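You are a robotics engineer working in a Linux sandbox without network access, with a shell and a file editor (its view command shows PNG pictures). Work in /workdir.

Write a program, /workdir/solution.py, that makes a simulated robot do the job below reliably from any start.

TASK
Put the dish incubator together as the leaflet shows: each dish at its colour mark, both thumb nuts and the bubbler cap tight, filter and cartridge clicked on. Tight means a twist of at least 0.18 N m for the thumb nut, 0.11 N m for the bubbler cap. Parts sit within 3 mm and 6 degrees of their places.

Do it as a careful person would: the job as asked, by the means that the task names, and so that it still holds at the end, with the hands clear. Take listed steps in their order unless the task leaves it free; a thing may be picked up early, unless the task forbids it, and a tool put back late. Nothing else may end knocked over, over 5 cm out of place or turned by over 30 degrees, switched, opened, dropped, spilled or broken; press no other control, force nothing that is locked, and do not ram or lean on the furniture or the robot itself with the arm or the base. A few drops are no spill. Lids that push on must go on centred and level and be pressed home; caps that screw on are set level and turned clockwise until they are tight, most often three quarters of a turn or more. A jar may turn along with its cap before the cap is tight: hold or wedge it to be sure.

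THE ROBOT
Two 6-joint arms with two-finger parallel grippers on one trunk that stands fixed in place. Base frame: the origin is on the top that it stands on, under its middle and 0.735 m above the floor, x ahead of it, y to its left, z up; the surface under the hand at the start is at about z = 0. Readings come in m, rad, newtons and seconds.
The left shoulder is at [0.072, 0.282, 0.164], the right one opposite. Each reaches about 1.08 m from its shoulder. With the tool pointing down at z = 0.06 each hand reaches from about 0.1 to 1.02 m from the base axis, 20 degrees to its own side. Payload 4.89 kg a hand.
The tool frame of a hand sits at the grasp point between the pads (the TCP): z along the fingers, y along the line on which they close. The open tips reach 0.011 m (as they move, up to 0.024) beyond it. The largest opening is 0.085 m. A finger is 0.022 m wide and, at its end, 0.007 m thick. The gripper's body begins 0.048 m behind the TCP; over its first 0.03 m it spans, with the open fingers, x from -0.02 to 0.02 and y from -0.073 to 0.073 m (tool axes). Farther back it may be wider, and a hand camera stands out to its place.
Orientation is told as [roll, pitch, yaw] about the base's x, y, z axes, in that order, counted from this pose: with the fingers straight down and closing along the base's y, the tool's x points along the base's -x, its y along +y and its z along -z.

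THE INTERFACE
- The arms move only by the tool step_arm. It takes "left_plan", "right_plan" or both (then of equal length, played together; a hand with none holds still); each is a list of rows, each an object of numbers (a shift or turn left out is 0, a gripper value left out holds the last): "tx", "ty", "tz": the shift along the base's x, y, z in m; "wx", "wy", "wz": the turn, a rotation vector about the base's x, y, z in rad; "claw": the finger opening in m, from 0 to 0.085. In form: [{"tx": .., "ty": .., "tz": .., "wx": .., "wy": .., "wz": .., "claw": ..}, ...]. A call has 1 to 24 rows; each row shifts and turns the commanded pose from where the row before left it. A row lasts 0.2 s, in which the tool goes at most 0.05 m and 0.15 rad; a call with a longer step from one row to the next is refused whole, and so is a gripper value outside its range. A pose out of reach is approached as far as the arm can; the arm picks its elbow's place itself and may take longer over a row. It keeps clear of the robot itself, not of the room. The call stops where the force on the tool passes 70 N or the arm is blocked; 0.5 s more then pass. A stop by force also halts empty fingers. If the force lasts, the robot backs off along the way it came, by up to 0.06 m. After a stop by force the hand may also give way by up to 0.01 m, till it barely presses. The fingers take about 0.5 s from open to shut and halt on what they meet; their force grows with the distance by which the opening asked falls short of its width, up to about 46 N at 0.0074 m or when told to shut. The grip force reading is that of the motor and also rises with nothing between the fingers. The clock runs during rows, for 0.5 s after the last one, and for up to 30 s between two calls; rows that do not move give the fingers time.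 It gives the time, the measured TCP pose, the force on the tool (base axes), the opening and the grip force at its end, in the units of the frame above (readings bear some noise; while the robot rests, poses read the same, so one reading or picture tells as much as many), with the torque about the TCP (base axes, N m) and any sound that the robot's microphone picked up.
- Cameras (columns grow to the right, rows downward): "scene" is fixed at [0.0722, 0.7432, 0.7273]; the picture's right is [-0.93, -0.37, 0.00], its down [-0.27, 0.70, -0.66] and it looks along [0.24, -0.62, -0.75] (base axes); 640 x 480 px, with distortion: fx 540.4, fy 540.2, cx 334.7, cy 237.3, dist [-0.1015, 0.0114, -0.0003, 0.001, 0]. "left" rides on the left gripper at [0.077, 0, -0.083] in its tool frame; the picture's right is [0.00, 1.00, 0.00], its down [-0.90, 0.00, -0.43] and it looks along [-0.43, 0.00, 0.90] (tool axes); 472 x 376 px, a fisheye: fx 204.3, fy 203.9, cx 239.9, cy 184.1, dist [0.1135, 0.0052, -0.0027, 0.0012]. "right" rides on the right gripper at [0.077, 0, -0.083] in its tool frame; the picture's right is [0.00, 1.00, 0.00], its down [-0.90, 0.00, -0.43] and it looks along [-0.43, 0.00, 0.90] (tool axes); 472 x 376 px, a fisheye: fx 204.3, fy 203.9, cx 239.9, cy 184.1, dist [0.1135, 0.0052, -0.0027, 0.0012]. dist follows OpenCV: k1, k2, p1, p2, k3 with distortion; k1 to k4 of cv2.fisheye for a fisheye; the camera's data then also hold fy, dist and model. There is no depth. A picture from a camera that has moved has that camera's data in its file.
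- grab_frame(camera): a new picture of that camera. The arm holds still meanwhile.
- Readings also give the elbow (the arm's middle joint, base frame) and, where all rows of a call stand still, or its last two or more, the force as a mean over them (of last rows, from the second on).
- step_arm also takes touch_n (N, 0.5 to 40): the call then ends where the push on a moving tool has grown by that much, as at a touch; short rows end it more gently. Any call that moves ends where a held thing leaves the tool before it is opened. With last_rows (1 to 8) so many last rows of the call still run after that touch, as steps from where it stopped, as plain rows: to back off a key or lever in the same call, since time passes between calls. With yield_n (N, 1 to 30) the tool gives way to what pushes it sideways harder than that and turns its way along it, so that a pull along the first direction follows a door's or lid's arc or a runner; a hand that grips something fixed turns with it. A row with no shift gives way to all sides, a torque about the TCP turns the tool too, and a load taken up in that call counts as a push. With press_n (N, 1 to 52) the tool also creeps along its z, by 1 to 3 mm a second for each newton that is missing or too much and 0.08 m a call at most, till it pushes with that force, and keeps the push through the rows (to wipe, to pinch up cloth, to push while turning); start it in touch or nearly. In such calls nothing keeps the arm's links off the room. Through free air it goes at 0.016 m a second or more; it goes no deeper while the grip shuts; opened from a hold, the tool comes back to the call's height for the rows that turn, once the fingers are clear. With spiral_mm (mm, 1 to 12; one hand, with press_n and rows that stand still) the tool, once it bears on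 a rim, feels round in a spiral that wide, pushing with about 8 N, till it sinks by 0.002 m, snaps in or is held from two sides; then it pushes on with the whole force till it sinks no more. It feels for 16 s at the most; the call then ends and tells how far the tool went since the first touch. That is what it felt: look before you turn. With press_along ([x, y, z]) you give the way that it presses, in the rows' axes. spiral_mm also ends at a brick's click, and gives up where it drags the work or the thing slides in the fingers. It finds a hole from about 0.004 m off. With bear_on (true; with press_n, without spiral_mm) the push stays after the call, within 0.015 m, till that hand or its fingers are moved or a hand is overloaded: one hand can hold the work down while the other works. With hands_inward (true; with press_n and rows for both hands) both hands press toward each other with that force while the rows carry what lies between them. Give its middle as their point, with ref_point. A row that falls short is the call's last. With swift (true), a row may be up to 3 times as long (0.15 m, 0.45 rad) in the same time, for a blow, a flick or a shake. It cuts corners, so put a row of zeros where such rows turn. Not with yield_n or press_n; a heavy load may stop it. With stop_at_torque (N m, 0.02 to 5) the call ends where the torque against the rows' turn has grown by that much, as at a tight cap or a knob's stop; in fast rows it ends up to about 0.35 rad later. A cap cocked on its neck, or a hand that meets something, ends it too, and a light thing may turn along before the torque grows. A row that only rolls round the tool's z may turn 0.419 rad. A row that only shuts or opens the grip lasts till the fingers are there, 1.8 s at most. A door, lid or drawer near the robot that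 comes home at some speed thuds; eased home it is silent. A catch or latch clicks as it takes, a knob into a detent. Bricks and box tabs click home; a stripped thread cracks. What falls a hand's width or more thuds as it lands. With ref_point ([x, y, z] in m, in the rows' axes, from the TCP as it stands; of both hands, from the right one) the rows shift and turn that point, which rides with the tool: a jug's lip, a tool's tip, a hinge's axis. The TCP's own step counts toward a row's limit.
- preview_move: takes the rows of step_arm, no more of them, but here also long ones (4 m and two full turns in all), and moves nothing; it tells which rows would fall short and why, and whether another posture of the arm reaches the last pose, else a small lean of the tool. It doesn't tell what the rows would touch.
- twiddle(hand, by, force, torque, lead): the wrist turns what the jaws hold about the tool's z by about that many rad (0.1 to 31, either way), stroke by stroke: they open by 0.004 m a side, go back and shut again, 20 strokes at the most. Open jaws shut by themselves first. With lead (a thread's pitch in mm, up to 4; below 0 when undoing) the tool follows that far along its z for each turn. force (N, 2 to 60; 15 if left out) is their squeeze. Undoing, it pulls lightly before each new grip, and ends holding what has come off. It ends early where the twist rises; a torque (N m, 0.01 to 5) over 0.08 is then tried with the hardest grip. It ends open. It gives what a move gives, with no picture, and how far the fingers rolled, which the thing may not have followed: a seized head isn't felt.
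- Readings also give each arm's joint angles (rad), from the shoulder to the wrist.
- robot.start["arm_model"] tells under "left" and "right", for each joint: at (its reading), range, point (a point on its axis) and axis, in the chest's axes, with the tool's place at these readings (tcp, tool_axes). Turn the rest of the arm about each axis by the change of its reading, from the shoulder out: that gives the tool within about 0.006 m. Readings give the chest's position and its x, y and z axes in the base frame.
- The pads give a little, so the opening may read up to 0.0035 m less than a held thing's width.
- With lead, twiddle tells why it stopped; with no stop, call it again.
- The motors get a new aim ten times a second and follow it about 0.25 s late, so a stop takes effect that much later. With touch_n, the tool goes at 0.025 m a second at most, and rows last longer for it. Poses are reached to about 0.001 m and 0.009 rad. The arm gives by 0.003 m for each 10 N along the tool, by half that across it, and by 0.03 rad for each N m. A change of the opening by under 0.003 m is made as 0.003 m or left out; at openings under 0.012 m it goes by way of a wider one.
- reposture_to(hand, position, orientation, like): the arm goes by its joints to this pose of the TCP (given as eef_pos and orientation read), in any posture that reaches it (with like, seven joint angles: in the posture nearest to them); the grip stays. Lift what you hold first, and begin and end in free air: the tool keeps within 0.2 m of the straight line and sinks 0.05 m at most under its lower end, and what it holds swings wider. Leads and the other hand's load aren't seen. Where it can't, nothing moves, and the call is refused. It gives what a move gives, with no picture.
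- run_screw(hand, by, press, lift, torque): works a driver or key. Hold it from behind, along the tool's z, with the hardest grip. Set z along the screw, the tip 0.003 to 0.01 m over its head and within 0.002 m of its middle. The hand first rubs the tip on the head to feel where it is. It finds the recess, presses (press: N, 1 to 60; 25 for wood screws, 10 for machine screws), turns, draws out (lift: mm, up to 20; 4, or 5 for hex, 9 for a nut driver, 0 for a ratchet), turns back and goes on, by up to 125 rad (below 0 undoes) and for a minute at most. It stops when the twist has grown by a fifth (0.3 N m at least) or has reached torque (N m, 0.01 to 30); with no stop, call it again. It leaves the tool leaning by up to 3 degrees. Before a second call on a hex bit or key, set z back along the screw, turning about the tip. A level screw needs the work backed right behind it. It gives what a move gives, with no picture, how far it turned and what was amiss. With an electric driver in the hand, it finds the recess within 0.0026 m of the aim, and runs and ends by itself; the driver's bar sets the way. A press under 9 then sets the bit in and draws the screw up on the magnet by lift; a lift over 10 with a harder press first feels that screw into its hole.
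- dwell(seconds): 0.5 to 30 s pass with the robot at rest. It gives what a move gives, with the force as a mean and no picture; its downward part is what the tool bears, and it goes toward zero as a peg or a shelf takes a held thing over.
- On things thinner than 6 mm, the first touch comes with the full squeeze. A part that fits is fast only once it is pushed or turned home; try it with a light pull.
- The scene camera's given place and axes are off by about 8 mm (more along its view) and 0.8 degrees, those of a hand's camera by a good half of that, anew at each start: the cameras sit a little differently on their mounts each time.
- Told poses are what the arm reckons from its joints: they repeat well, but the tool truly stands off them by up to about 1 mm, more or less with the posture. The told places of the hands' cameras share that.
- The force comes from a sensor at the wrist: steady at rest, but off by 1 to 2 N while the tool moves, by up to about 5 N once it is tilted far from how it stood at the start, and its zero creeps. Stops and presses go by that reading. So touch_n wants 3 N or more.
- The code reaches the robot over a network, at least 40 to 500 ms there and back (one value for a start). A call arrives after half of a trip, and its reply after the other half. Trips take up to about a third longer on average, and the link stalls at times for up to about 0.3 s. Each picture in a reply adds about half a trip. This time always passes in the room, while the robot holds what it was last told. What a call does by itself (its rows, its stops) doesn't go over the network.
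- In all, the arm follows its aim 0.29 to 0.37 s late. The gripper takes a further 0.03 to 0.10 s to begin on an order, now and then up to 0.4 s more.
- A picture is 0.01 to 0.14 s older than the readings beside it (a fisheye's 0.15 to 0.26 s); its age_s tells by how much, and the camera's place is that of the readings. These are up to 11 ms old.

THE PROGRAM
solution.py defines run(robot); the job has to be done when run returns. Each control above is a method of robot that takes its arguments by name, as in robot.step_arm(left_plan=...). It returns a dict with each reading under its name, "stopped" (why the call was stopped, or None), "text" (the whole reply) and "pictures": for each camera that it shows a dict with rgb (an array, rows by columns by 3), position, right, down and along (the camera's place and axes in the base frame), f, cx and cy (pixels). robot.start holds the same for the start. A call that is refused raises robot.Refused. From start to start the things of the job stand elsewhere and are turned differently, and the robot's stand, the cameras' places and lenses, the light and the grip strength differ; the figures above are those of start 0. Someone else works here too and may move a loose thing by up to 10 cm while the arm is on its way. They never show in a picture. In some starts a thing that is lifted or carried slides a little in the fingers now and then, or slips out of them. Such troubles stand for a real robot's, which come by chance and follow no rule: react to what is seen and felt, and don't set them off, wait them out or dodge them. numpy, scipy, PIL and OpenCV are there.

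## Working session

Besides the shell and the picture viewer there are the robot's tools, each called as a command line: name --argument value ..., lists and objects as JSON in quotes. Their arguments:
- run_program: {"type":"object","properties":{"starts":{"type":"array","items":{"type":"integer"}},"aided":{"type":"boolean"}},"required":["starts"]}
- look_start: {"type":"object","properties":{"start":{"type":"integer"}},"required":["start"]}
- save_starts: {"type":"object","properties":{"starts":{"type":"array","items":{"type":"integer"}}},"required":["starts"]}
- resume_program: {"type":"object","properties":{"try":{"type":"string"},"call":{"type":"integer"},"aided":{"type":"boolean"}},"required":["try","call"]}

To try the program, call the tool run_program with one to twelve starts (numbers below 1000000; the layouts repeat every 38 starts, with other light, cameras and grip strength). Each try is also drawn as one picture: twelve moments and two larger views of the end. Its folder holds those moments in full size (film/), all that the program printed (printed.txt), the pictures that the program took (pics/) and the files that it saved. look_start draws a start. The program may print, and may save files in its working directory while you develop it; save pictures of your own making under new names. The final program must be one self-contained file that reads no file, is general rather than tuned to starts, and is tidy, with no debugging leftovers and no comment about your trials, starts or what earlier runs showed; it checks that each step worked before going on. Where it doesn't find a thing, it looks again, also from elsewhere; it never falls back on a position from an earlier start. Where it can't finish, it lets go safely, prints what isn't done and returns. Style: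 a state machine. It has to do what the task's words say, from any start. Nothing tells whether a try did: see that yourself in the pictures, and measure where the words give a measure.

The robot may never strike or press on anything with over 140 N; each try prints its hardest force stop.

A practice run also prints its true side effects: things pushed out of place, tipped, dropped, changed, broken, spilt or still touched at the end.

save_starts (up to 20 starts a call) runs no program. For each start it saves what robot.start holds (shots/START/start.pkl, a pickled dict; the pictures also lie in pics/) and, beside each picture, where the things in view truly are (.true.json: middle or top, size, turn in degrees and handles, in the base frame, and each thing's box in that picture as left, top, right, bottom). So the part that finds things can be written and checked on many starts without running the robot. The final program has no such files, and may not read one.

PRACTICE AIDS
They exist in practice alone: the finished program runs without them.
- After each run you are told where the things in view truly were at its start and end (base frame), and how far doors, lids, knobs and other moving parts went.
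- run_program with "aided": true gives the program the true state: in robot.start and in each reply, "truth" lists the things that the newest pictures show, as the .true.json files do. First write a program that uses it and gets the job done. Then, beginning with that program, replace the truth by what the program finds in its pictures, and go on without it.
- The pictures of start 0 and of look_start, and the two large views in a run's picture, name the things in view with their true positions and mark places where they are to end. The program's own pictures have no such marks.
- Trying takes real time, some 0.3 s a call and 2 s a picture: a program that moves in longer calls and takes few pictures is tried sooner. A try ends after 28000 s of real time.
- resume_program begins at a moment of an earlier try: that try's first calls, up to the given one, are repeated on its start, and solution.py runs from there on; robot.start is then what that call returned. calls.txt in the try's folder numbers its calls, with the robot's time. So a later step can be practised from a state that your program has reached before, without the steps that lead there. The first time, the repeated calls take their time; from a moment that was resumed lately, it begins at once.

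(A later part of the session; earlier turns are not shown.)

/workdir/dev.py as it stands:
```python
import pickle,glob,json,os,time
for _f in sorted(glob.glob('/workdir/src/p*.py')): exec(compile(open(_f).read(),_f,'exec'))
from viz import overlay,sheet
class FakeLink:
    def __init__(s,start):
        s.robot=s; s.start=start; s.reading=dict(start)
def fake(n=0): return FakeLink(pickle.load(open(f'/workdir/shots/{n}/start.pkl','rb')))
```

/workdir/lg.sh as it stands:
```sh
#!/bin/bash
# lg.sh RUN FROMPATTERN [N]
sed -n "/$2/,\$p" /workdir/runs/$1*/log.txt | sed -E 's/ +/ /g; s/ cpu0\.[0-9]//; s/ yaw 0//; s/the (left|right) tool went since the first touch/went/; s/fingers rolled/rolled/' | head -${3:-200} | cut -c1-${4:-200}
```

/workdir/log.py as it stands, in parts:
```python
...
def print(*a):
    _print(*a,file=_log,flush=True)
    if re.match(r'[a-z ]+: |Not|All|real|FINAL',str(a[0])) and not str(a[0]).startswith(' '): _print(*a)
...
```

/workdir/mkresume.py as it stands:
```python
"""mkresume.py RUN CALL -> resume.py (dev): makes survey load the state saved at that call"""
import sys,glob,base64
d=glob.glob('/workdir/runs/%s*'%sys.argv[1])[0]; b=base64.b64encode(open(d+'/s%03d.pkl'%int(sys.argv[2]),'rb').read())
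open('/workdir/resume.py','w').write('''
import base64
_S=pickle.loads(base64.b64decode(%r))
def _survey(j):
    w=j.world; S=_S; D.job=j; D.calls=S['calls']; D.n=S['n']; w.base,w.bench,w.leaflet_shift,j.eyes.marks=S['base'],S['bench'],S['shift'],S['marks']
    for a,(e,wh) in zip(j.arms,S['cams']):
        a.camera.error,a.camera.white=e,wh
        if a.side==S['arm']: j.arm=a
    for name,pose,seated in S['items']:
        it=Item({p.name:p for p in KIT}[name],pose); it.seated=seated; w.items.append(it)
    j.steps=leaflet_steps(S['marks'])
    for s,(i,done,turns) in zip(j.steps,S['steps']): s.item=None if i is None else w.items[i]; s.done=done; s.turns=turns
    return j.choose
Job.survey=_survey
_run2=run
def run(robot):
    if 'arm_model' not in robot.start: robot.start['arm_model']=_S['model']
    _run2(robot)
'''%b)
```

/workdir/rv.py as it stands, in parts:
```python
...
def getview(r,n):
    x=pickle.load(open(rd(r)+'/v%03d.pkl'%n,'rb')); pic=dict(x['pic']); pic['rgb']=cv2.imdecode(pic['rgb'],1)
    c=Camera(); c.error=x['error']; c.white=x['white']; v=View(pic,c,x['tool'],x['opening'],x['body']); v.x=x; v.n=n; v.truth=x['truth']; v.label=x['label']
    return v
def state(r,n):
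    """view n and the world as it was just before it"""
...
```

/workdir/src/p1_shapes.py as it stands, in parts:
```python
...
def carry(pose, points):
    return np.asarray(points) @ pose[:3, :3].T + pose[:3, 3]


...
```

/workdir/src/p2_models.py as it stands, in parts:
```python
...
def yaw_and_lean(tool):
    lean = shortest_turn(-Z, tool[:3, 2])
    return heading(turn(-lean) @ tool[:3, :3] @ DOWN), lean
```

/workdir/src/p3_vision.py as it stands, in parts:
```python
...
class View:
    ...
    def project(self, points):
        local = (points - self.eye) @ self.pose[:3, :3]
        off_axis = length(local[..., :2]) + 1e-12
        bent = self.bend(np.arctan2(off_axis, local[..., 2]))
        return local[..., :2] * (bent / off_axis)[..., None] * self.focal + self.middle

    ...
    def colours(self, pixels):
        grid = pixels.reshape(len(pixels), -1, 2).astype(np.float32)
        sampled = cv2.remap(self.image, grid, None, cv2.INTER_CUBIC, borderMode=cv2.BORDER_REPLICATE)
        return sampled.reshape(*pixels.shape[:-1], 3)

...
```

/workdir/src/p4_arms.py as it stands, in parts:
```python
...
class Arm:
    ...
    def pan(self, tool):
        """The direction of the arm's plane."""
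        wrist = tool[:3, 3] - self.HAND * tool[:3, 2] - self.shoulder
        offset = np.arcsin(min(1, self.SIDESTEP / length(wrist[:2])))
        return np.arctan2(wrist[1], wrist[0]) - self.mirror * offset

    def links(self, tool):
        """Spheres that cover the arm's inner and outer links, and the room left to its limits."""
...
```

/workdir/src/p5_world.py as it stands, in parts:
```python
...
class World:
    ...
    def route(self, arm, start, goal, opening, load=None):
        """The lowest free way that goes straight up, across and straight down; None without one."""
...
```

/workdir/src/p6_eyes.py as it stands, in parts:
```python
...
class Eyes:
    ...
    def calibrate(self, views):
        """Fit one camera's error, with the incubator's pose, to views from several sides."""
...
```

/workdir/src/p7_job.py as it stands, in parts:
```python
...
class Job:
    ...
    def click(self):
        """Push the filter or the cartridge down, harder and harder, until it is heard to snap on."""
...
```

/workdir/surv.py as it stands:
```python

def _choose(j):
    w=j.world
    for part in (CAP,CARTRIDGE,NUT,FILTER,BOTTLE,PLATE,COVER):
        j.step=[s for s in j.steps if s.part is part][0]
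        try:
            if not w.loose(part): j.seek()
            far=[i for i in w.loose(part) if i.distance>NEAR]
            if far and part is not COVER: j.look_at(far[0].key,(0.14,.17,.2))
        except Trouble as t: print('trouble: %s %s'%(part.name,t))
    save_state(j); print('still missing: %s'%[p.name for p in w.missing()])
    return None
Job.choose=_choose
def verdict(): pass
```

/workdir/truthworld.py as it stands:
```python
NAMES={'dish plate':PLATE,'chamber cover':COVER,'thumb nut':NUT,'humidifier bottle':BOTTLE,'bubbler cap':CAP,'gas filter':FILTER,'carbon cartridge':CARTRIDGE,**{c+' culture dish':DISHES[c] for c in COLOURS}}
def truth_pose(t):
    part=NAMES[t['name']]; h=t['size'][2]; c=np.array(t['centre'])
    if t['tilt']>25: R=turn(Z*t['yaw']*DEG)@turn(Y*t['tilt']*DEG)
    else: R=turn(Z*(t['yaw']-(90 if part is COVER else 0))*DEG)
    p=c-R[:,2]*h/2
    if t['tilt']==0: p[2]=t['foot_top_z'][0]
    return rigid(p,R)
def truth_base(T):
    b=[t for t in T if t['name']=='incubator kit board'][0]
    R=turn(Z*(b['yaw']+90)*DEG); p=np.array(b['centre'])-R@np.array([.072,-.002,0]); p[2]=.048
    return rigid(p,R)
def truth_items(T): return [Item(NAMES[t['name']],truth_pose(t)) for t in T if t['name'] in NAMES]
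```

View /workdir/runs/025_start53/film.png

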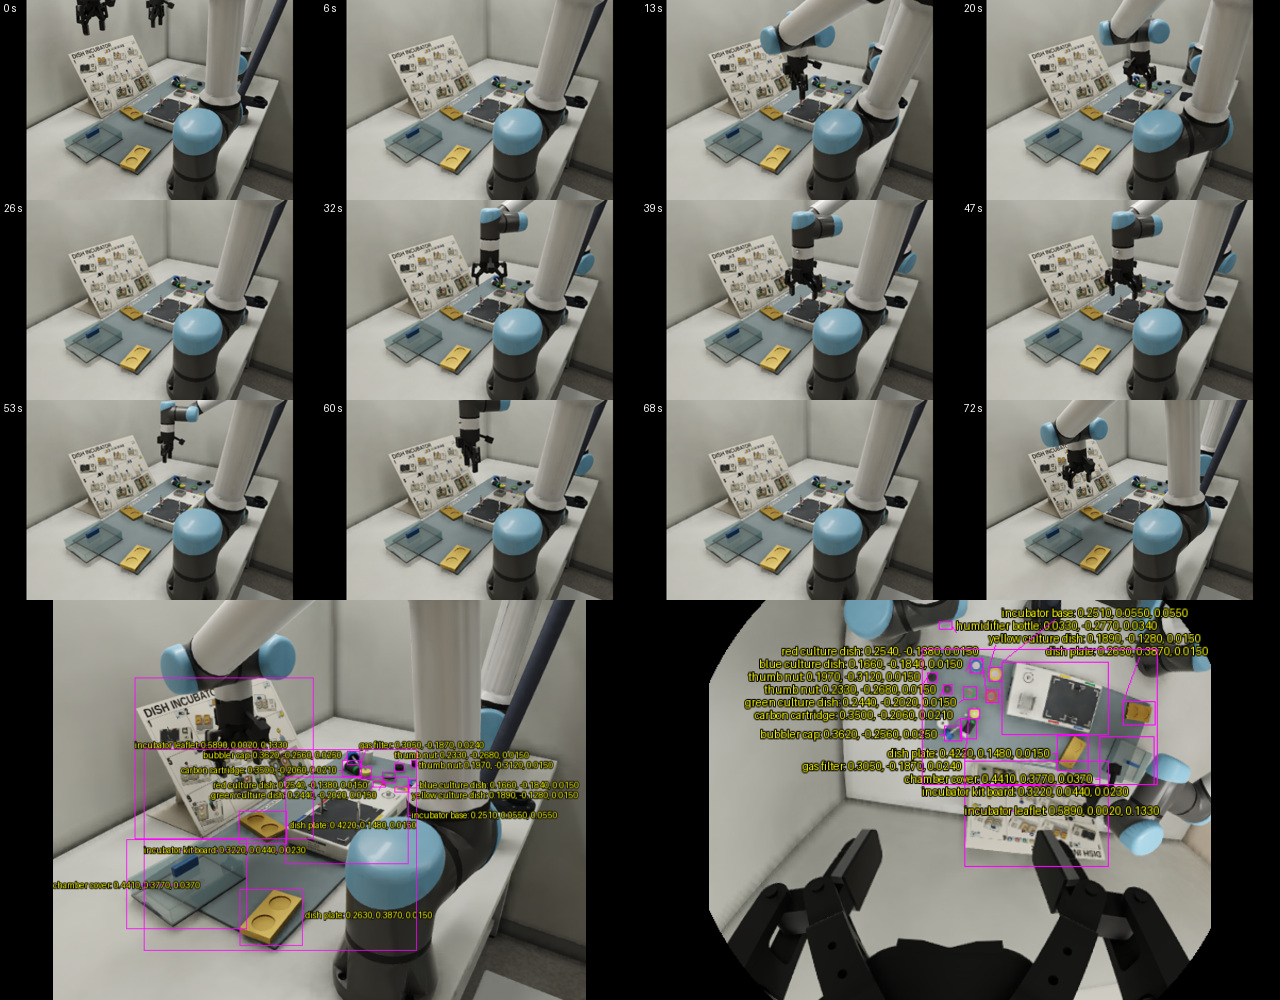

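run_program --starts '[64,65,66,67,68,69,108,71,72,73,74,75]' --aided true

```text
start 64: the program ran to its end; ended at 77 s after 42 calls; force stops 0; side effects: none; picture: runs/026_start64/film.png
truly, at the start (base frame, m): dish plate middle [0.224, 0.242, 0.015], turned -6.0 degrees; dish plate middle [0.275, 0.372, 0.015], turned -178.0 degrees; blue culture dish middle [0.213, -0.227, 0.015], turned -95.0 degrees; red culture dish middle [0.287, -0.183, 0.015], turned -96.0 degrees; green culture dish middle [0.231, -0.29, 0.015], turned -3.0 degrees; yellow culture dish middle [0.223, -0.176, 0.015], turned -96.0 degrees; chamber cover middle [0.47, 0.337, 0.037], turned -108.0 degrees; humidifier bottle middle [0.392, -0.005, 0.042], turned -174.0 degrees; thumb nut middle [0.182, -0.347, 0.015], turned -62.0 degrees; thumb nut middle [0.299, -0.338, 0.015], turned -63.0 degrees; bubbler cap middle [0.387, -0.375, 0.025], turned 143.0 degrees; gas filter middle [0.358, -0.229, 0.024], turned -109.0 degrees; carbon cartridge middle [0.391, -0.289, 0.021], turned -72.0 degrees; incubator leaflet middle [0.616, -0.029, 0.133], turned -96.0 degrees; incubator kit board middle [0.348, 0.001, 0.023], turned -96.0 degrees; incubator base middle [0.277, 0.009, 0.055], turned -96.0 degrees
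truly, at the end (base frame, m): dish plate middle [0.224, 0.242, 0.015], turned -6.0 degrees; dish plate middle [0.275, 0.372, 0.015], turned -178.0 degrees; blue culture dish middle [0.213, -0.227, 0.015], turned -95.0 degrees; red culture dish middle [0.287, -0.183, 0.015], turned -96.0 degrees; green culture dish middle [0.231, -0.29, 0.015], turned -3.0 degrees; yellow culture dish middle [0.223, -0.176, 0.015], turned -96.0 degrees; chamber cover middle [0.47, 0.337, 0.037], turned -108.0 degrees; humidifier bottle middle [0.392, -0.005, 0.042], turned -174.0 degrees; thumb nut middle [0.182, -0.347, 0.015], turned -62.0 degrees; thumb nut middle [0.299, -0.338, 0.015], turned -63.0 degrees; bubbler cap middle [0.387, -0.375, 0.025], turned 143.0 degrees; gas filter middle [0.358, -0.229, 0.024], turned -109.0 degrees; carbon cartridge middle [0.391, -0.289, 0.021], turned -72.0 degrees; incubator base middle [0.277, 0.009, 0.055], turned -96.0 degrees; incubator kit board middle [0.348, 0.001, 0.023], turned -96.0 degrees
still missing: []
real 106 s, calls 42, pictures 14

start 65: the program ran to its end; ended at 78 s after 43 calls; force stops 0; side effects: none; picture: runs/026_start65/film.png
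truly, at the start (base frame, m): dish plate middle [0.416, 0.117, 0.015], turned -2.0 degrees; dish plate middle [0.221, 0.381, 0.015], turned 105.0 degrees; blue culture dish middle [0.261, -0.274, 0.015], turned 37.0 degrees; red culture dish middle [0.334, -0.156, 0.015], turned -83.0 degrees; green culture dish middle [0.343, -0.221, 0.015], turned -83.0 degrees; yellow culture dish middle [0.27, -0.165, 0.015], turned -83.0 degrees; chamber cover middle [0.418, 0.375, 0.037], turned 56.0 degrees; humidifier bottle middle [0.493, 0.001, 0.042], turned -82.0 degrees; thumb nut middle [0.305, -0.328, 0.015], turned 18.0 degrees; thumb nut middle [0.382, -0.297, 0.015], turned 137.0 degrees; bubbler cap middle [0.435, -0.298, 0.025], turned 167.0 degrees; gas filter middle [0.402, -0.223, 0.024], turned -54.0 degrees; carbon cartridge middle [0.439, -0.168, 0.021], turned -77.0 degrees; incubator leaflet middle [0.617, 0.071, 0.133], turned -83.0 degrees; incubator kit board middle [0.35, 0.037, 0.023], turned -83.0 degrees
truly, at the end (base frame, m): dish plate middle [0.416, 0.117, 0.015], turned -2.0 degrees; dish plate middle [0.221, 0.381, 0.015], turned 105.0 degrees; blue culture dish middle [0.261, -0.274, 0.015], turned 37.0 degrees; red culture dish middle [0.334, -0.156, 0.015], turned -83.0 degrees; green culture dish middle [0.343, -0.221, 0.015], turned -83.0 degrees; yellow culture dish middle [0.27, -0.165, 0.015], turned -83.0 degrees; chamber cover middle [0.418, 0.375, 0.037], turned 56.0 degrees; humidifier bottle middle [0.493, 0.001, 0.042], turned -82.0 degrees; thumb nut middle [0.305, -0.328, 0.015], turned 18.0 degrees; thumb nut middle [0.382, -0.297, 0.015], turned 137.0 degrees; bubbler cap middle [0.435, -0.298, 0.025], turned 167.0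 degrees; gas filter middle [0.402, -0.223, 0.024], turned -54.0 degrees; carbon cartridge middle [0.439, -0.168, 0.021], turned -77.0 degrees; incubator base middle [0.279, 0.028, 0.055], turned -83.0 degrees; incubator kit board middle [0.35, 0.037, 0.023], turned -83.0 degrees
still missing: ['thumb nut']
real 122 s, calls 43, pictures 14

start 66: the program ran to its end; ended at 78 s after 42 calls; force stops 0; side effects: none; picture: runs/026_start66/film.png
truly, at the start (base frame, m): dish plate middle [0.281, 0.209, 0.015], turned -88.0 degrees; dish plate middle [0.265, 0.348, 0.015], turned -110.0 degrees; blue culture dish middle [0.195, -0.235, 0.015], turned -96.0 degrees; red culture dish middle [0.266, -0.178, 0.015], turned -96.0 degrees; green culture dish middle [0.26, -0.242, 0.015], turned -96.0 degrees; yellow culture dish middle [0.202, -0.171, 0.015], turned -96.0 degrees; chamber cover middle [0.422, 0.248, 0.037], turned -96.0 degrees; humidifier bottle middle [0.365, -0.057, 0.042], turned 112.0 degrees; thumb nut middle [0.2, -0.299, 0.016], turned 179.0 degrees; thumb nut middle [0.236, -0.345, 0.015], turned 101.0 degrees; bubbler cap middle [0.389, -0.336, 0.025], turned -157.0 degrees; gas filter middle [0.319, -0.204, 0.024], turned -105.0 degrees; carbon cartridge middle [0.36, -0.264, 0.021], turned 155.0 degrees; incubator leaflet middle [0.603, 0.047, 0.133], turned -96.0 degrees; incubator kit board middle [0.326, 0.007, 0.023], turned -96.0 degrees; incubator base middle [0.255, 0.015, 0.055], turned -96.0 degrees
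truly, at the end (base frame, m): dish plate middle [0.281, 0.209, 0.015], turned -88.0 degrees; dish plate middle [0.265, 0.348, 0.015], turned -110.0 degrees; blue culture dish middle [0.195, -0.235, 0.015], turned -96.0 degrees; red culture dish middle [0.266, -0.178, 0.015], turned -96.0 degrees; green culture dish middle [0.26, -0.242, 0.015], turned -96.0 degrees; yellow culture dish middle [0.202, -0.171, 0.015], turned -96.0 degrees; chamber cover middle [0.422, 0.248, 0.037], turned -96.0 degrees; humidifier bottle middle [0.365, -0.057, 0.042], turned 112.0 degrees; thumb nut middle [0.2, -0.299, 0.016], turned 179.0 degrees; thumb nut middle [0.236, -0.345, 0.015], turned 101.0 degrees; bubbler cap middle [0.389, -0.336, 0.025], turned -157.0 degrees; gas filter middle [0.319, -0.204, 0.024], turned -105.0 degrees; carbon cartridge middle [0.36, -0.264, 0.021], turned 155.0 degrees; incubator base middle [0.255, 0.015, 0.055], turned -96.0 degrees; incubator kit board middle [0.326, 0.007, 0.023], turned -96.0 degrees; incubator leaflet middle [0.603, 0.047, 0.133], turned -96.0 degrees
still missing: []
real 110 s, calls 42, pictures 14

start 67: the program ran to its end; ended at 74 s after 42 calls; force stops 0; side effects: none; picture: runs/026_start67/film.png
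truly, at the start (base frame, m): dish plate middle [0.268, 0.182, 0.015], turned 96.0 degrees; dish plate middle [0.194, 0.345, 0.015], turned -29.0 degrees; blue culture dish middle [0.188, -0.262, 0.015], turned -89.0 degrees; red culture dish middle [0.252, -0.196, 0.015], turned -89.0 degrees; green culture dish middle [0.253, -0.261, 0.015], turned -89.0 degrees; yellow culture dish middle [0.187, -0.197, 0.015], turned -89.0 degrees; chamber cover middle [0.396, 0.323, 0.037], turned 78.0 degrees; humidifier bottle middle [0.386, 0.143, 0.042], turned -155.0 degrees; thumb nut middle [0.201, -0.331, 0.016], turned 18.0 degrees; thumb nut middle [0.253, -0.368, 0.015], turned -9.0 degrees; bubbler cap middle [0.372, -0.353, 0.025], turned 133.0 degrees; gas filter middle [0.321, -0.261, 0.024], turned -89.0 degrees; carbon cartridge middle [0.401, -0.227, 0.021], turned 128.0 degrees; incubator leaflet middle [0.56, -0.003, 0.133], turned -89.0 degrees; incubator kit board middle [0.29, -0.006, 0.023], turned -89.0 degrees; incubator base middle [0.218, -0.007, 0.055], turned -89.0 degrees
truly, at the end (base frame, m): dish plate middle [0.268, 0.182, 0.015], turned 96.0 degrees; dish plate middle [0.194, 0.345, 0.015], turned -29.0 degrees; blue culture dish middle [0.188, -0.262, 0.015], turned -89.0 degrees; red culture dish middle [0.252, -0.196, 0.015], turned -89.0 degrees; green culture dish middle [0.253, -0.261, 0.015], turned -89.0 degrees; yellow culture dish middle [0.187, -0.197, 0.015], turned -89.0 degrees; chamber cover middle [0.396, 0.323, 0.037], turned 78.0 degrees; humidifier bottle middle [0.386, 0.143, 0.042], turned -155.0 degrees; thumb nut middle [0.201, -0.331, 0.016], turned 18.0 degrees; thumb nut middle [0.253, -0.368, 0.015],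 turned -9.0 degrees; bubbler cap middle [0.372, -0.353, 0.025], turned 133.0 degrees; gas filter middle [0.321, -0.261, 0.024], turned -89.0 degrees; carbon cartridge middle [0.401, -0.227, 0.021], turned 128.0 degrees; incubator base middle [0.218, -0.007, 0.055], turned -89.0 degrees; incubator kit board middle [0.29, -0.006, 0.023], turned -89.0 degrees
still missing: []
real 101 s, calls 42, pictures 14

start 68: the program ran to its end; ended at 73 s after 43 calls; force stops 0; side effects: none; picture: runs/026_start68/film.png
truly, at the start (base frame, m): dish plate middle [0.232, 0.294, 0.015], turned -84.0 degrees; dish plate middle [0.239, 0.389, 0.015], turned -91.0 degrees; blue culture dish middle [0.235, -0.213, 0.015], turned -68.0 degrees; red culture dish middle [0.29, -0.099, 0.015], turned -87.0 degrees; green culture dish middle [0.293, -0.164, 0.015], turned -87.0 degrees; yellow culture dish middle [0.225, -0.103, 0.015], turned -87.0 degrees; chamber cover middle [0.374, 0.347, 0.037], turned -87.0 degrees; humidifier bottle middle [0.368, 0.22, 0.042], turned -56.0 degrees; thumb nut middle [0.241, -0.269, 0.015], turned -146.0 degrees; thumb nut middle [0.308, -0.272, 0.015], turned 15.0 degrees; bubbler cap middle [0.361, -0.246, 0.025], turned 1.0 degrees; gas filter middle [0.36, -0.172, 0.024], turned -160.0 degrees; carbon cartridge middle [0.412, -0.198, 0.021], turned 166.0 degrees; incubator leaflet middle [0.589, 0.067, 0.133], turned -86.0 degrees; incubator kit board middle [0.319, 0.093, 0.023], turned -87.0 degrees
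truly, at the end (base frame, m): dish plate middle [0.232, 0.294, 0.015], turned -84.0 degrees; dish plate middle [0.239, 0.389, 0.015], turned -91.0 degrees; blue culture dish middle [0.235, -0.213, 0.015], turned -68.0 degrees; red culture dish middle [0.29, -0.099, 0.015], turned -87.0 degrees; green culture dish middle [0.293, -0.164, 0.015], turned -87.0 degrees; yellow culture dish middle [0.225, -0.103, 0.015], turned -87.0 degrees; chamber cover middle [0.374, 0.347, 0.037], turned -87.0 degrees; humidifier bottle middle [0.368, 0.22, 0.042], turned -56.0 degrees; thumb nut middle [0.241, -0.269, 0.015], turned -146.0 degrees; thumb nut middle [0.308, -0.272, 0.015], turned 15.0 degrees; bubbler cap middle [0.361, -0.246, 0.025], turned 1.0 degrees; gas filter middle [0.36, -0.172, 0.024], turned -160.0 degrees; carbon cartridge middle [0.412, -0.198, 0.021], turned 166.0 degrees; incubator base middle [0.247, 0.089, 0.055], turned -87.0 degrees; incubator kit board middle [0.319, 0.093, 0.023], turned -87.0 degrees; incubator leaflet middle [0.589, 0.067, 0.133], turned -86.0 degrees
still missing: []
real 100 s, calls 43, pictures 14

start 69: the program ran to its end; ended at 71 s after 42 calls; force stops 0; side effects: none; picture: runs/026_start69/film.png
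truly, at the start (base frame, m): dish plate middle [0.283, 0.313, 0.015], turned 128.0 degrees; dish plate middle [0.495, 0.101, 0.015], turned 174.0 degrees; blue culture dish middle [0.224, -0.222, 0.015], turned -98.0 degrees; red culture dish middle [0.306, -0.158, 0.015], turned 104.0 degrees; green culture dish middle [0.289, -0.23, 0.015], turned -98.0 degrees; yellow culture dish middle [0.21, -0.165, 0.015], turned 86.0 degrees; chamber cover middle [0.498, 0.3, 0.037], turned 82.0 degrees; humidifier bottle middle [0.464, -0.093, 0.042], turned -128.0 degrees; thumb nut middle [0.218, -0.306, 0.015], turned -70.0 degrees; thumb nut middle [0.27, -0.31, 0.015], turned -15.0 degrees; bubbler cap middle [0.401, -0.335, 0.025], turned -146.0 degrees; gas filter middle [0.342, -0.268, 0.024], turned -139.0 degrees; carbon cartridge middle [0.451, -0.286, 0.021], turned -147.0 degrees; incubator leaflet middle [0.629, -0.018, 0.133], turned -98.0 degrees; incubator kit board middle [0.362, 0.017, 0.023], turned -98.0 degrees; incubator base middle [0.29, 0.027, 0.055], turned -98.0 degrees
truly, at the end (base frame, m): dish plate middle [0.283, 0.313, 0.015], turned 128.0 degrees; dish plate middle [0.495, 0.101, 0.015], turned 174.0 degrees; blue culture dish middle [0.224, -0.222, 0.015], turned -98.0 degrees; red culture dish middle [0.306, -0.158, 0.015], turned 104.0 degrees; green culture dish middle [0.289, -0.23, 0.015], turned -98.0 degrees; yellow culture dish middle [0.21, -0.165, 0.015], turned 86.0 degrees; chamber cover middle [0.498, 0.3, 0.037], turned 82.0 degrees; humidifier bottle middle [0.464, -0.093, 0.042], turned -128.0 degrees; thumb nut middle [0.218, -0.306, 0.015], turned -70.0 degrees; thumb nut middle [0.27, -0.31, 0.015], turned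 -15.0 degrees; bubbler cap middle [0.401, -0.335, 0.025], turned -146.0 degrees; gas filter middle [0.342, -0.268, 0.024], turned -139.0 degrees; carbon cartridge middle [0.451, -0.286, 0.021], turned -147.0 degrees; incubator base middle [0.29, 0.027, 0.055], turned -98.0 degrees; incubator kit board middle [0.362, 0.017, 0.023], turned -98.0 degrees; incubator leaflet middle [0.629, -0.018, 0.133], turned -98.0 degrees
still missing: ['thumb nut']
real 106 s, calls 42, pictures 14

start 108: the program ran to its end; ended at 33 s after 22 calls; force stops 0; side effects: none; picture: runs/026_start108/film.png
truly, at the start (base frame, m): dish plate middle [0.158, 0.038, 0.013], turned -15.0 degrees; dish plate middle [0.192, 0.165, 0.015], turned -29.0 degrees; blue culture dish middle [0.197, -0.468, 0.015], turned 102.0 degrees; red culture dish middle [0.259, -0.397, 0.015], turned -93.0 degrees; green culture dish middle [0.256, -0.462, 0.015], turned -93.0 degrees; yellow culture dish middle [0.194, -0.394, 0.015], turned -93.0 degrees; chamber cover middle [0.389, 0.038, 0.037], turned -93.0 degrees; humidifier bottle middle [0.095, -0.559, 0.018], turned 156.0 degrees; thumb nut middle [0.188, -0.526, 0.015], turned -93.0 degrees; thumb nut middle [0.305, -0.525, 0.015], turned -25.0 degrees; bubbler cap middle [0.349, -0.585, 0.025], turned 128.0 degrees; gas filter middle [0.324, -0.465, 0.024], turned -93.0 degrees; carbon cartridge middle [0.418, -0.512, 0.021], turned 32.0 degrees; incubator leaflet middle [0.578, -0.245, 0.133], turned -92.0 degrees; incubator kit board middle [0.308, -0.209, 0.023], turned -93.0 degrees; incubator base middle [0.236, -0.205, 0.055], turned -93.0 degrees
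truly, at the end (base frame, m): dish plate middle [0.158, 0.038, 0.013], turned -15.0 degrees; dish plate middle [0.192, 0.165, 0.015], turned -29.0 degrees; blue culture dish middle [0.197, -0.468, 0.015], turned 102.0 degrees; red culture dish middle [0.259, -0.397, 0.015], turned -93.0 degrees; green culture dish middle [0.256, -0.462, 0.015], turned -93.0 degrees; yellow culture dish middle [0.194, -0.394, 0.015], turned -93.0 degrees; chamber cover middle [0.389, 0.038, 0.037], turned -93.0 degrees; humidifier bottle middle [0.095, -0.559, 0.018], turned 156.0 degrees; thumb nut middle [0.188, -0.526, 0.015], turned -93.0 degrees; thumb nut middle [0.305, -0.525, 0.015], turned -25.0 degrees; bubbler cap middle [0.349, -0.585, 0.025], turned 128.0 degrees; gas filter middle [0.324, -0.465, 0.024], turned -93.0 degrees; carbon cartridge middle [0.418, -0.512, 0.021], turned 32.0 degrees; incubator base middle [0.236, -0.205, 0.055], turned -93.0 degrees; incubator kit board middle [0.308, -0.209, 0.023], turned -93.0 degrees
survey: the left camera did not get a clear look at the incubator
survey: the left hand did not get where it was sent: out of reach
survey: the left hand did not get where it was sent: out of reach
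survey: the left hand did not get where it was sent: out of reach
survey: the left hand did not get where it was sent: out of reach
Not done: everything
real 42 s, calls 22, pictures 6

start 71: the program ran to its end; ended at 64 s after 39 calls; force stops 0; side effects: none; picture: runs/026_start71/film.png
truly, at the start (base frame, m): dish plate middle [0.216, 0.216, 0.015], turned 86.0 degrees; dish plate middle [0.272, 0.346, 0.015], turned 12.0 degrees; blue culture dish middle [0.282, -0.251, 0.015], turned -84.0 degrees; red culture dish middle [0.34, -0.18, 0.015], turned -84.0 degrees; green culture dish middle [0.349, -0.265, 0.015], turned -128.0 degrees; yellow culture dish middle [0.276, -0.186, 0.015], turned -84.0 degrees; chamber cover middle [0.422, 0.253, 0.037], turned 94.0 degrees; humidifier bottle middle [0.275, -0.37, 0.042], turned 44.0 degrees; thumb nut middle [0.289, -0.317, 0.015], turned -84.0 degrees; thumb nut middle [0.333, -0.33, 0.015], turned -77.0 degrees; bubbler cap middle [0.435, -0.326, 0.025], turned -59.0 degrees; gas filter middle [0.415, -0.197, 0.024], turned -169.0 degrees; carbon cartridge middle [0.52, -0.182, 0.021], turned -84.0 degrees; incubator leaflet middle [0.629, 0.041, 0.133], turned -84.0 degrees; incubator kit board middle [0.361, 0.014, 0.023], turned -84.0 degrees; incubator base middle [0.29, 0.006, 0.055], turned -84.0 degrees
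truly, at the end (base frame, m): dish plate middle [0.216, 0.216, 0.015], turned 86.0 degrees; dish plate middle [0.272, 0.346, 0.015], turned 12.0 degrees; blue culture dish middle [0.282, -0.251, 0.015], turned -84.0 degrees; red culture dish middle [0.34, -0.18, 0.015], turned -84.0 degrees; green culture dish middle [0.349, -0.265, 0.015], turned -128.0 degrees; yellow culture dish middle [0.276, -0.186, 0.015], turned -84.0 degrees; chamber cover middle [0.422, 0.253, 0.037], turned 94.0 degrees; humidifier bottle middle [0.275, -0.37, 0.042], turned 44.0 degrees; thumb nut middle [0.289, -0.317, 0.015], turned -84.0 degrees; thumb nut middle [0.333, -0.33, 0.015], turned -77.0 degrees; bubbler cap middle [0.435, -0.326, 0.025], turned -59.0 degrees; gas filter middle [0.415, -0.197, 0.024], turned -169.0 degrees; carbon cartridge middle [0.52, -0.182, 0.021], turned -84.0 degrees; incubator base middle [0.29, 0.006, 0.055], turned -84.0 degrees; incubator kit board middle [0.361, 0.014, 0.023], turned -84.0 degrees; incubator leaflet middle [0.629, 0.041, 0.133], turned -84.0 degrees
still missing: []
real 95 s, calls 39, pictures 13

start 72: the program ran to its end; ended at 70 s after 42 calls; force stops 0; side effects: none; picture: runs/026_start72/film.png
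truly, at the start (base frame, m): dish plate middle [0.4, 0.168, 0.015], turned 14.0 degrees; dish plate middle [0.143, 0.266, 0.015], turned -78.0 degrees; blue culture dish middle [0.235, -0.296, 0.015], turned -90.0 degrees; red culture dish middle [0.335, -0.209, 0.015], turned 38.0 degrees; green culture dish middle [0.318, -0.281, 0.015], turned -80.0 degrees; yellow culture dish middle [0.243, -0.228, 0.015], turned -80.0 degrees; chamber cover middle [0.357, 0.333, 0.037], turned 125.0 degrees; humidifier bottle middle [0.446, -0.129, 0.042], turned -159.0 degrees; thumb nut middle [0.258, -0.385, 0.015], turned 46.0 degrees; thumb nut middle [0.326, -0.386, 0.015], turned 5.0 degrees; bubbler cap middle [0.497, -0.36, 0.025], turned -162.0 degrees; gas filter middle [0.401, -0.223, 0.024], turned 170.0 degrees; carbon cartridge middle [0.488, -0.284, 0.021], turned -173.0 degrees; incubator leaflet middle [0.581, 0.022, 0.133], turned -80.0 degrees; incubator kit board middle [0.315, -0.023, 0.023], turned -80.0 degrees; incubator base middle [0.244, -0.035, 0.055], turned -80.0 degrees
truly, at the end (base frame, m): dish plate middle [0.4, 0.168, 0.015], turned 14.0 degrees; dish plate middle [0.143, 0.266, 0.015], turned -78.0 degrees; blue culture dish middle [0.235, -0.296, 0.015], turned -90.0 degrees; red culture dish middle [0.335, -0.209, 0.015], turned 38.0 degrees; green culture dish middle [0.318, -0.281, 0.015], turned -80.0 degrees; yellow culture dish middle [0.243, -0.228, 0.015], turned -80.0 degrees; chamber cover middle [0.357, 0.333, 0.037], turned 125.0 degrees; humidifier bottle middle [0.446, -0.129, 0.042], turned -159.0 degrees; thumb nut middle [0.258, -0.385, 0.015], turned 46.0 degrees; thumb nut middle [0.326, -0.386, 0.015], turned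 5.0 degrees; bubbler cap middle [0.497, -0.36, 0.025], turned -162.0 degrees; gas filter middle [0.401, -0.223, 0.024], turned 170.0 degrees; carbon cartridge middle [0.488, -0.284, 0.021], turned -173.0 degrees; incubator leaflet middle [0.581, 0.022, 0.133], turned -80.0 degrees; incubator kit board middle [0.315, -0.023, 0.023], turned -80.0 degrees; incubator base middle [0.244, -0.035, 0.055], turned -80.0 degrees
still missing: []
real 98 s, calls 42, pictures 14

start 73: the program ran to its end; ended at 71 s after 38 calls; force stops 0; side effects: none; picture: runs/026_start73/film.png
truly, at the start (base frame, m): dish plate middle [0.405, 0.068, 0.015], turned 132.0 degrees; dish plate middle [0.22, 0.228, 0.015], turned -144.0 degrees; blue culture dish middle [0.241, -0.29, 0.015], turned -84.0 degrees; red culture dish middle [0.299, -0.219, 0.015], turned -84.0 degrees; green culture dish middle [0.317, -0.324, 0.015], turned -132.0 degrees; yellow culture dish middle [0.234, -0.226, 0.015], turned -84.0 degrees; chamber cover middle [0.366, 0.229, 0.037], turned -84.0 degrees; humidifier bottle middle [0.557, -0.327, 0.018], turned -73.0 degrees; thumb nut middle [0.249, -0.401, 0.015], turned -179.0 degrees; thumb nut middle [0.339, -0.382, 0.015], turned 94.0 degrees; bubbler cap middle [0.411, -0.339, 0.043], turned -84.0 degrees; gas filter middle [0.378, -0.293, 0.024], turned 77.0 degrees; carbon cartridge middle [0.482, -0.239, 0.021], turned -107.0 degrees; incubator leaflet middle [0.589, 0.0, 0.133], turned -84.0 degrees; incubator kit board middle [0.32, -0.026, 0.023], turned -84.0 degrees; incubator base middle [0.249, -0.033, 0.055], turned -84.0 degrees
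truly, at the end (base frame, m): dish plate middle [0.405, 0.068, 0.015], turned 132.0 degrees; dish plate middle [0.22, 0.228, 0.015], turned -144.0 degrees; blue culture dish middle [0.241, -0.29, 0.015], turned -84.0 degrees; red culture dish middle [0.299, -0.219, 0.015], turned -84.0 degrees; green culture dish middle [0.317, -0.324, 0.015], turned -132.0 degrees; yellow culture dish middle [0.234, -0.226, 0.015], turned -84.0 degrees; chamber cover middle [0.366, 0.229, 0.037], turned -84.0 degrees; thumb nut middle [0.339, -0.382, 0.015], turned 94.0 degrees; bubbler cap middle [0.411, -0.339, 0.043], turned -84.0 degrees; gas filter middle [0.378, -0.293, 0.024], turned 77.0 degrees; carbon cartridge middle [0.482, -0.239, 0.021], turned -107.0 degrees; incubator leaflet middle [0.589, 0.0, 0.133], turned -84.0 degrees; incubator kit board middle [0.32, -0.026, 0.023], turned -84.0 degrees; incubator base middle [0.249, -0.033, 0.055], turned -84.0 degrees
still missing: []
real 102 s, calls 38, pictures 13

start 74: the program ran to its end; ended at 82 s after 43 calls; force stops 0; side effects: none; picture: runs/026_start74/film.png
truly, at the start (base frame, m): dish plate middle [0.199, 0.219, 0.015], turned 89.0 degrees; dish plate middle [0.24, 0.34, 0.015], turned 177.0 degrees; blue culture dish middle [0.258, -0.231, 0.015], turned -85.0 degrees; red culture dish middle [0.317, -0.16, 0.015], turned -85.0 degrees; green culture dish middle [0.322, -0.225, 0.015], turned -85.0 degrees; yellow culture dish middle [0.252, -0.166, 0.015], turned -85.0 degrees; chamber cover middle [0.388, 0.288, 0.037], turned -85.0 degrees; humidifier bottle middle [0.435, -0.047, 0.042], turned -84.0 degrees; thumb nut middle [0.252, -0.286, 0.015], turned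 33.0 degrees; thumb nut middle [0.319, -0.311, 0.015], turned -137.0 degrees; bubbler cap middle [0.386, -0.331, 0.025], turned 112.0 degrees; gas filter middle [0.39, -0.219, 0.024], turned -85.0 degrees; carbon cartridge middle [0.508, -0.238, 0.021], turned -98.0 degrees; incubator leaflet middle [0.609, 0.056, 0.133], turned -85.0 degrees; incubator kit board middle [0.34, 0.033, 0.023], turned -85.0 degrees; incubator base middle [0.268, 0.026, 0.055], turned -85.0 degrees
truly, at the end (base frame, m): dish plate middle [0.199, 0.219, 0.015], turned 89.0 degrees; dish plate middle [0.24, 0.34, 0.015], turned 177.0 degrees; blue culture dish middle [0.258, -0.231, 0.015], turned -85.0 degrees; red culture dish middle [0.317, -0.16, 0.015], turned -85.0 degrees; green culture dish middle [0.322, -0.225, 0.015], turned -85.0 degrees; yellow culture dish middle [0.252, -0.166, 0.015], turned -85.0 degrees; chamber cover middle [0.388, 0.288, 0.037], turned -85.0 degrees; humidifier bottle middle [0.435, -0.047, 0.042], turned -84.0 degrees; thumb nut middle [0.252, -0.286, 0.015], turned 33.0 degrees; thumb nut middle [0.319, -0.311, 0.015], turned -137.0 degrees; bubbler cap middle [0.386, -0.331, 0.025], turned 112.0 degrees; gas filter middle [0.39, -0.219, 0.024], turned -85.0 degrees; carbon cartridge middle [0.508, -0.238, 0.021], turned -98.0 degrees; incubator base middle [0.268, 0.026, 0.055], turned -85.0 degrees; incubator kit board middle [0.34, 0.033, 0.023], turned -85.0 degrees; incubator leaflet middle [0.609, 0.056, 0.133], turned -85.0 degrees
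still missing: []
real 104 s, calls 43, pictures 14

start 75: the program ran to its end; ended at 67 s after 40 calls; force stops 0; side effects: none; picture: runs/026_start75/film.png
truly, at the start (base frame, m): dish plate middle [0.314, 0.256, 0.015], turned -93.0 degrees; dish plate middle [0.317, 0.417, 0.015], turned -97.0 degrees; blue culture dish middle [0.233, -0.198, 0.015], turned -96.0 degrees; red culture dish middle [0.305, -0.14, 0.015], turned -96.0 degrees; green culture dish middle [0.298, -0.205, 0.015], turned -96.0 degrees; yellow culture dish middle [0.241, -0.133, 0.015], turned -96.0 degrees; chamber cover middle [0.504, 0.337, 0.037], turned -12.0 degrees; humidifier bottle middle [0.463, -0.136, 0.042], turned -66.0 degrees; thumb nut middle [0.226, -0.264, 0.015], turned -96.0 degrees; thumb nut middle [0.345, -0.3, 0.015], turned -64.0 degrees; bubbler cap middle [0.429, -0.32, 0.025], turned 37.0 degrees; gas filter middle [0.391, -0.246, 0.024], turned 39.0 degrees; carbon cartridge middle [0.485, -0.221, 0.021], turned -163.0 degrees; incubator leaflet middle [0.634, 0.014, 0.133], turned -96.0 degrees; incubator kit board middle [0.366, 0.044, 0.023], turned -96.0 degrees; incubator base middle [0.294, 0.052, 0.055], turned -96.0 degrees
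truly, at the end (base frame, m): dish plate middle [0.314, 0.256, 0.015], turned -93.0 degrees; dish plate middle [0.317, 0.417, 0.015], turned -97.0 degrees; blue culture dish middle [0.233, -0.198, 0.015], turned -96.0 degrees; red culture dish middle [0.305, -0.14, 0.015], turned -96.0 degrees; green culture dish middle [0.298, -0.205, 0.015], turned -96.0 degrees; yellow culture dish middle [0.241, -0.133, 0.015], turned -96.0 degrees; chamber cover middle [0.504, 0.337, 0.037], turned -12.0 degrees; humidifier bottle middle [0.463, -0.136, 0.042], turned -66.0 degrees; thumb nut middle [0.226, -0.264, 0.015], turned -96.0 degrees; thumb nut middle [0.345, -0.3, 0.015], turned -64.0 degrees; bubbler cap middle [0.429, -0.32, 0.025], turned 37.0 degrees; gas filter middle [0.391, -0.246, 0.024], turned 39.0 degrees; carbon cartridge middle [0.485, -0.221, 0.021], turned -163.0 degrees; incubator base middle [0.294, 0.052, 0.055], turned -96.0 degrees; incubator kit board middle [0.366, 0.044, 0.023], turned -96.0 degrees
still missing: []
real 97 s, calls 40, pictures 13
```

```bash
cd /workdir
python3 plan2.py runs/026*
```

```text
Traceback (most recent call last):
  File "/workdir/plan2.py", line 15, in <module>
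    w,S,T=load_state(d); n=int(d.split('start')[1]); out=''; bad=[]
          ~~~~~~~~~~^^^
  File "/workdir/plan2.py", line 6, in load_state
    S=pickle.load(open(sorted(glob.glob(d+'/s*.pkl'))[0],'rb')); L=fake(0); L.start['arm_model']=S['model']
                       ~~~~~~~~~~~~~~~~~~~~~~~~~~~~~~^^^
IndexError: list index out of range
```

```bash
cd /workdir && python3 plan2.py runs/026_start[67]*; cat runs/026_start108/log.txt | cut -c1-200; cat runs/026_start108/calls.txt | paste -sd' '; python3 rv.py 026_start108 2 3 4
```

```text
64 26 .......... bubbler cap:d . cartridge:d  []
65 27 ........ ?. bubbler cap:X .. []
66 28 .......... bubbler cap:d .. [('thumb nut', 'err[ 0.6 -0.2 -1. ] tilt 0/10')]
67 29 .......... bubbler cap:d . cartridge:d  [('thumb nut', 'err[ 0.4  0.3 -1. ] tilt 0/10')]
68 30 .......... bubbler cap:d . cartridge:X  []
69 31 ........ ?. bubbler cap:d .. []
71 33 ............. []
72 34 ............. []
73 35 ............. []
74 36 ............. []
75 37 ............. []
survey   None        c17 v0 t27 r34 cpu1.2 missing ['dish plate', 'dish plate', 'red dish', 'green dish', 'blue dish', 'yellow dish', 'cover', 'thumb nut', 'thumb nut', 'bottle', 'bubbler cap', 'gas f
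survey: the left camera did not get a clear look at the incubator
recover  None        c17 v6 t27 r34 cpu0.0 
survey   None        c18 v6 t29 r37 cpu0.0 missing ['dish plate', 'dish plate', 'red dish', 'green dish', 'blue dish', 'yellow dish', 'cover', 'thumb nut', 'thumb nut', 'bottle', 'bubbler cap', 'gas f
survey: the left hand did not get where it was sent: out of reach
recover  None        c18 v6 t29 r37 cpu0.0 
survey   None        c19 v6 t30 r39 cpu0.0 missing ['dish plate', 'dish plate', 'red dish', 'green dish', 'blue dish', 'yellow dish', 'cover', 'thumb nut', 'thumb nut', 'bottle', 'bubbler cap', 'gas f
survey: the left hand did not get where it was sent: out of reach
recover  None        c19 v6 t30 r39 cpu0.0 
survey   None        c20 v6 t31 r40 cpu0.0 missing ['dish plate', 'dish plate', 'red dish', 'green dish', 'blue dish', 'yellow dish', 'cover', 'thumb nut', 'thumb nut', 'bottle', 'bubbler cap', 'gas f
survey: the left hand did not get where it was sent: out of reach
recover  None        c20 v6 t31 r40 cpu0.0 
survey   None        c21 v6 t32 r41 cpu0.0 missing ['dish plate', 'dish plate', 'red dish', 'green dish', 'blue dish', 'yellow dish', 'cover', 'thumb nut', 'thumb nut', 'bottle', 'bubbler cap', 'gas f
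survey: the left hand did not get where it was sent: out of reach
give_up  None        c21 v6 t32 r41 cpu0.0 
Not done: everything
finish   None        c22 v6 t33 r42 cpu0.0 
real 42 s, calls 22, pictures 6
1 3.3 s step_arm 2 8.9 s step_arm 3 10.1 s step_arm 4 10.2 s grab_frame 5 10.5 s grab_frame 6 11.6 s preview_move 7 15.6 s step_arm 8 15.7 s grab_frame 9 16.0 s preview_move 10 19.0 s step_arm 11 19.1 s grab_frame 12 19.3 s preview_move 13 22.9 s step_arm 14 23.1 s grab_frame 15 23.3 s preview_move 16 26.9 s step_arm 17 27.0 s grab_frame 18 29.4 s step_arm 19 30.4 s step_arm 20 31.4 s step_arm 21 32.4 s step_arm 22 33.4 s step_arm
```

View /workdir/view/a.png

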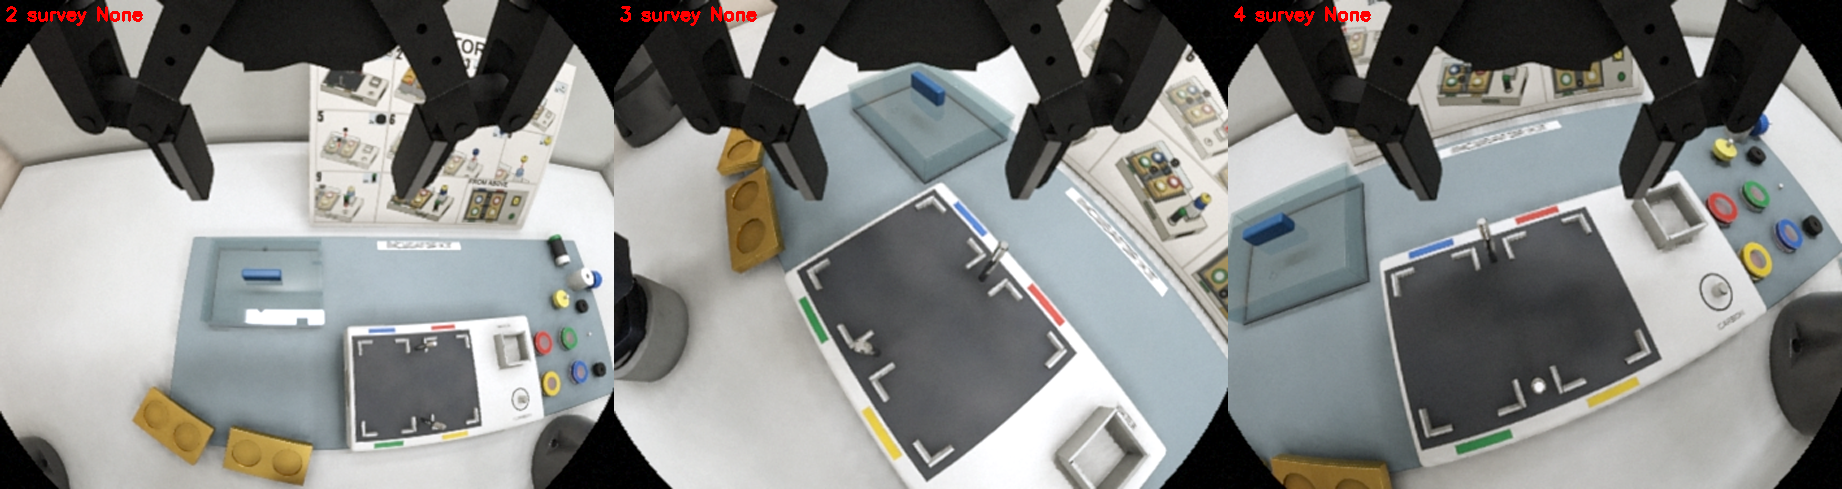

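```bash
cd /workdir && cat > t20.py <<'EOF'
from rv import *
np.set_printoptions(precision=3)
r='026_start108'
v,w,e=state(r,3); V=[getview(r,n) for n in (3,4,5)]
for x in V: x.camera=V[0].camera
print('white',V[0].camera.white, w.base[:3,3], truth_base(V[0].truth+getview(r,0).truth)[:3,3])
_f=fit
def fit(*a,**k):
    p,q=_f(*a,**k); print('q',q); return p,q
import dev; dev.fit=fit
print(e.calibrate(V),e.marks,V[0].camera.error)
for x in V: print(x.colours(x.project(carry(w.base,[(0,.05,0),(0,.1,0),(0,-.06,0)]))))
a=w.arms[0]; t=V[2].tool; print(t[:3,3],yaw_and_lean(t),a.pan(t),a.links(t)[2])
way=w.route(a,t,a.rest,.085); print(len(way) if way else None,[p[:3,3] for p in way[:4]] if way else '')
EOF
python3 t20.py; ls runs/026_start108/film | head -20
```

```text
white [157. 156. 145.] [ 0.22  -0.209  0.048] [ 0.236 -0.203  0.048]
q 0.49105277577834144
q 0.5135947112199616
False {} [ 0.001 -0.001 -0.003  0.003  0.    -0.001 -0.    -0.001 -0.001]
[[0.312 0.315 0.324]
 [0.259 0.272 0.27 ]
 [1.177 1.178 1.192]]
[[0.185 0.198 0.191]
 [0.204 0.215 0.22 ]
 [0.955 0.959 0.954]]
[[0.291 0.295 0.299]
 [0.311 0.317 0.326]
 [1.038 1.032 1.028]]
[ 0.214 -0.216  0.14 ] (np.float64(-1.6929949999879166), array([ 0.003,  0.005, -0.   ])) -1.1251189674647737 0.18859382691015847
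23 [array([ 0.214, -0.216,  0.14 ]), array([ 0.222, -0.184,  0.152]), array([ 0.231, -0.153,  0.163]), array([ 0.239, -0.122,  0.175])]
00_0s.png
01_0s.png
02_9s.png
03_9s.png
04_16s.png
05_16s.png
06_23s.png
07_23s.png
08_29s.png
09_29s.png
10_33s.png
11_33s.png
```

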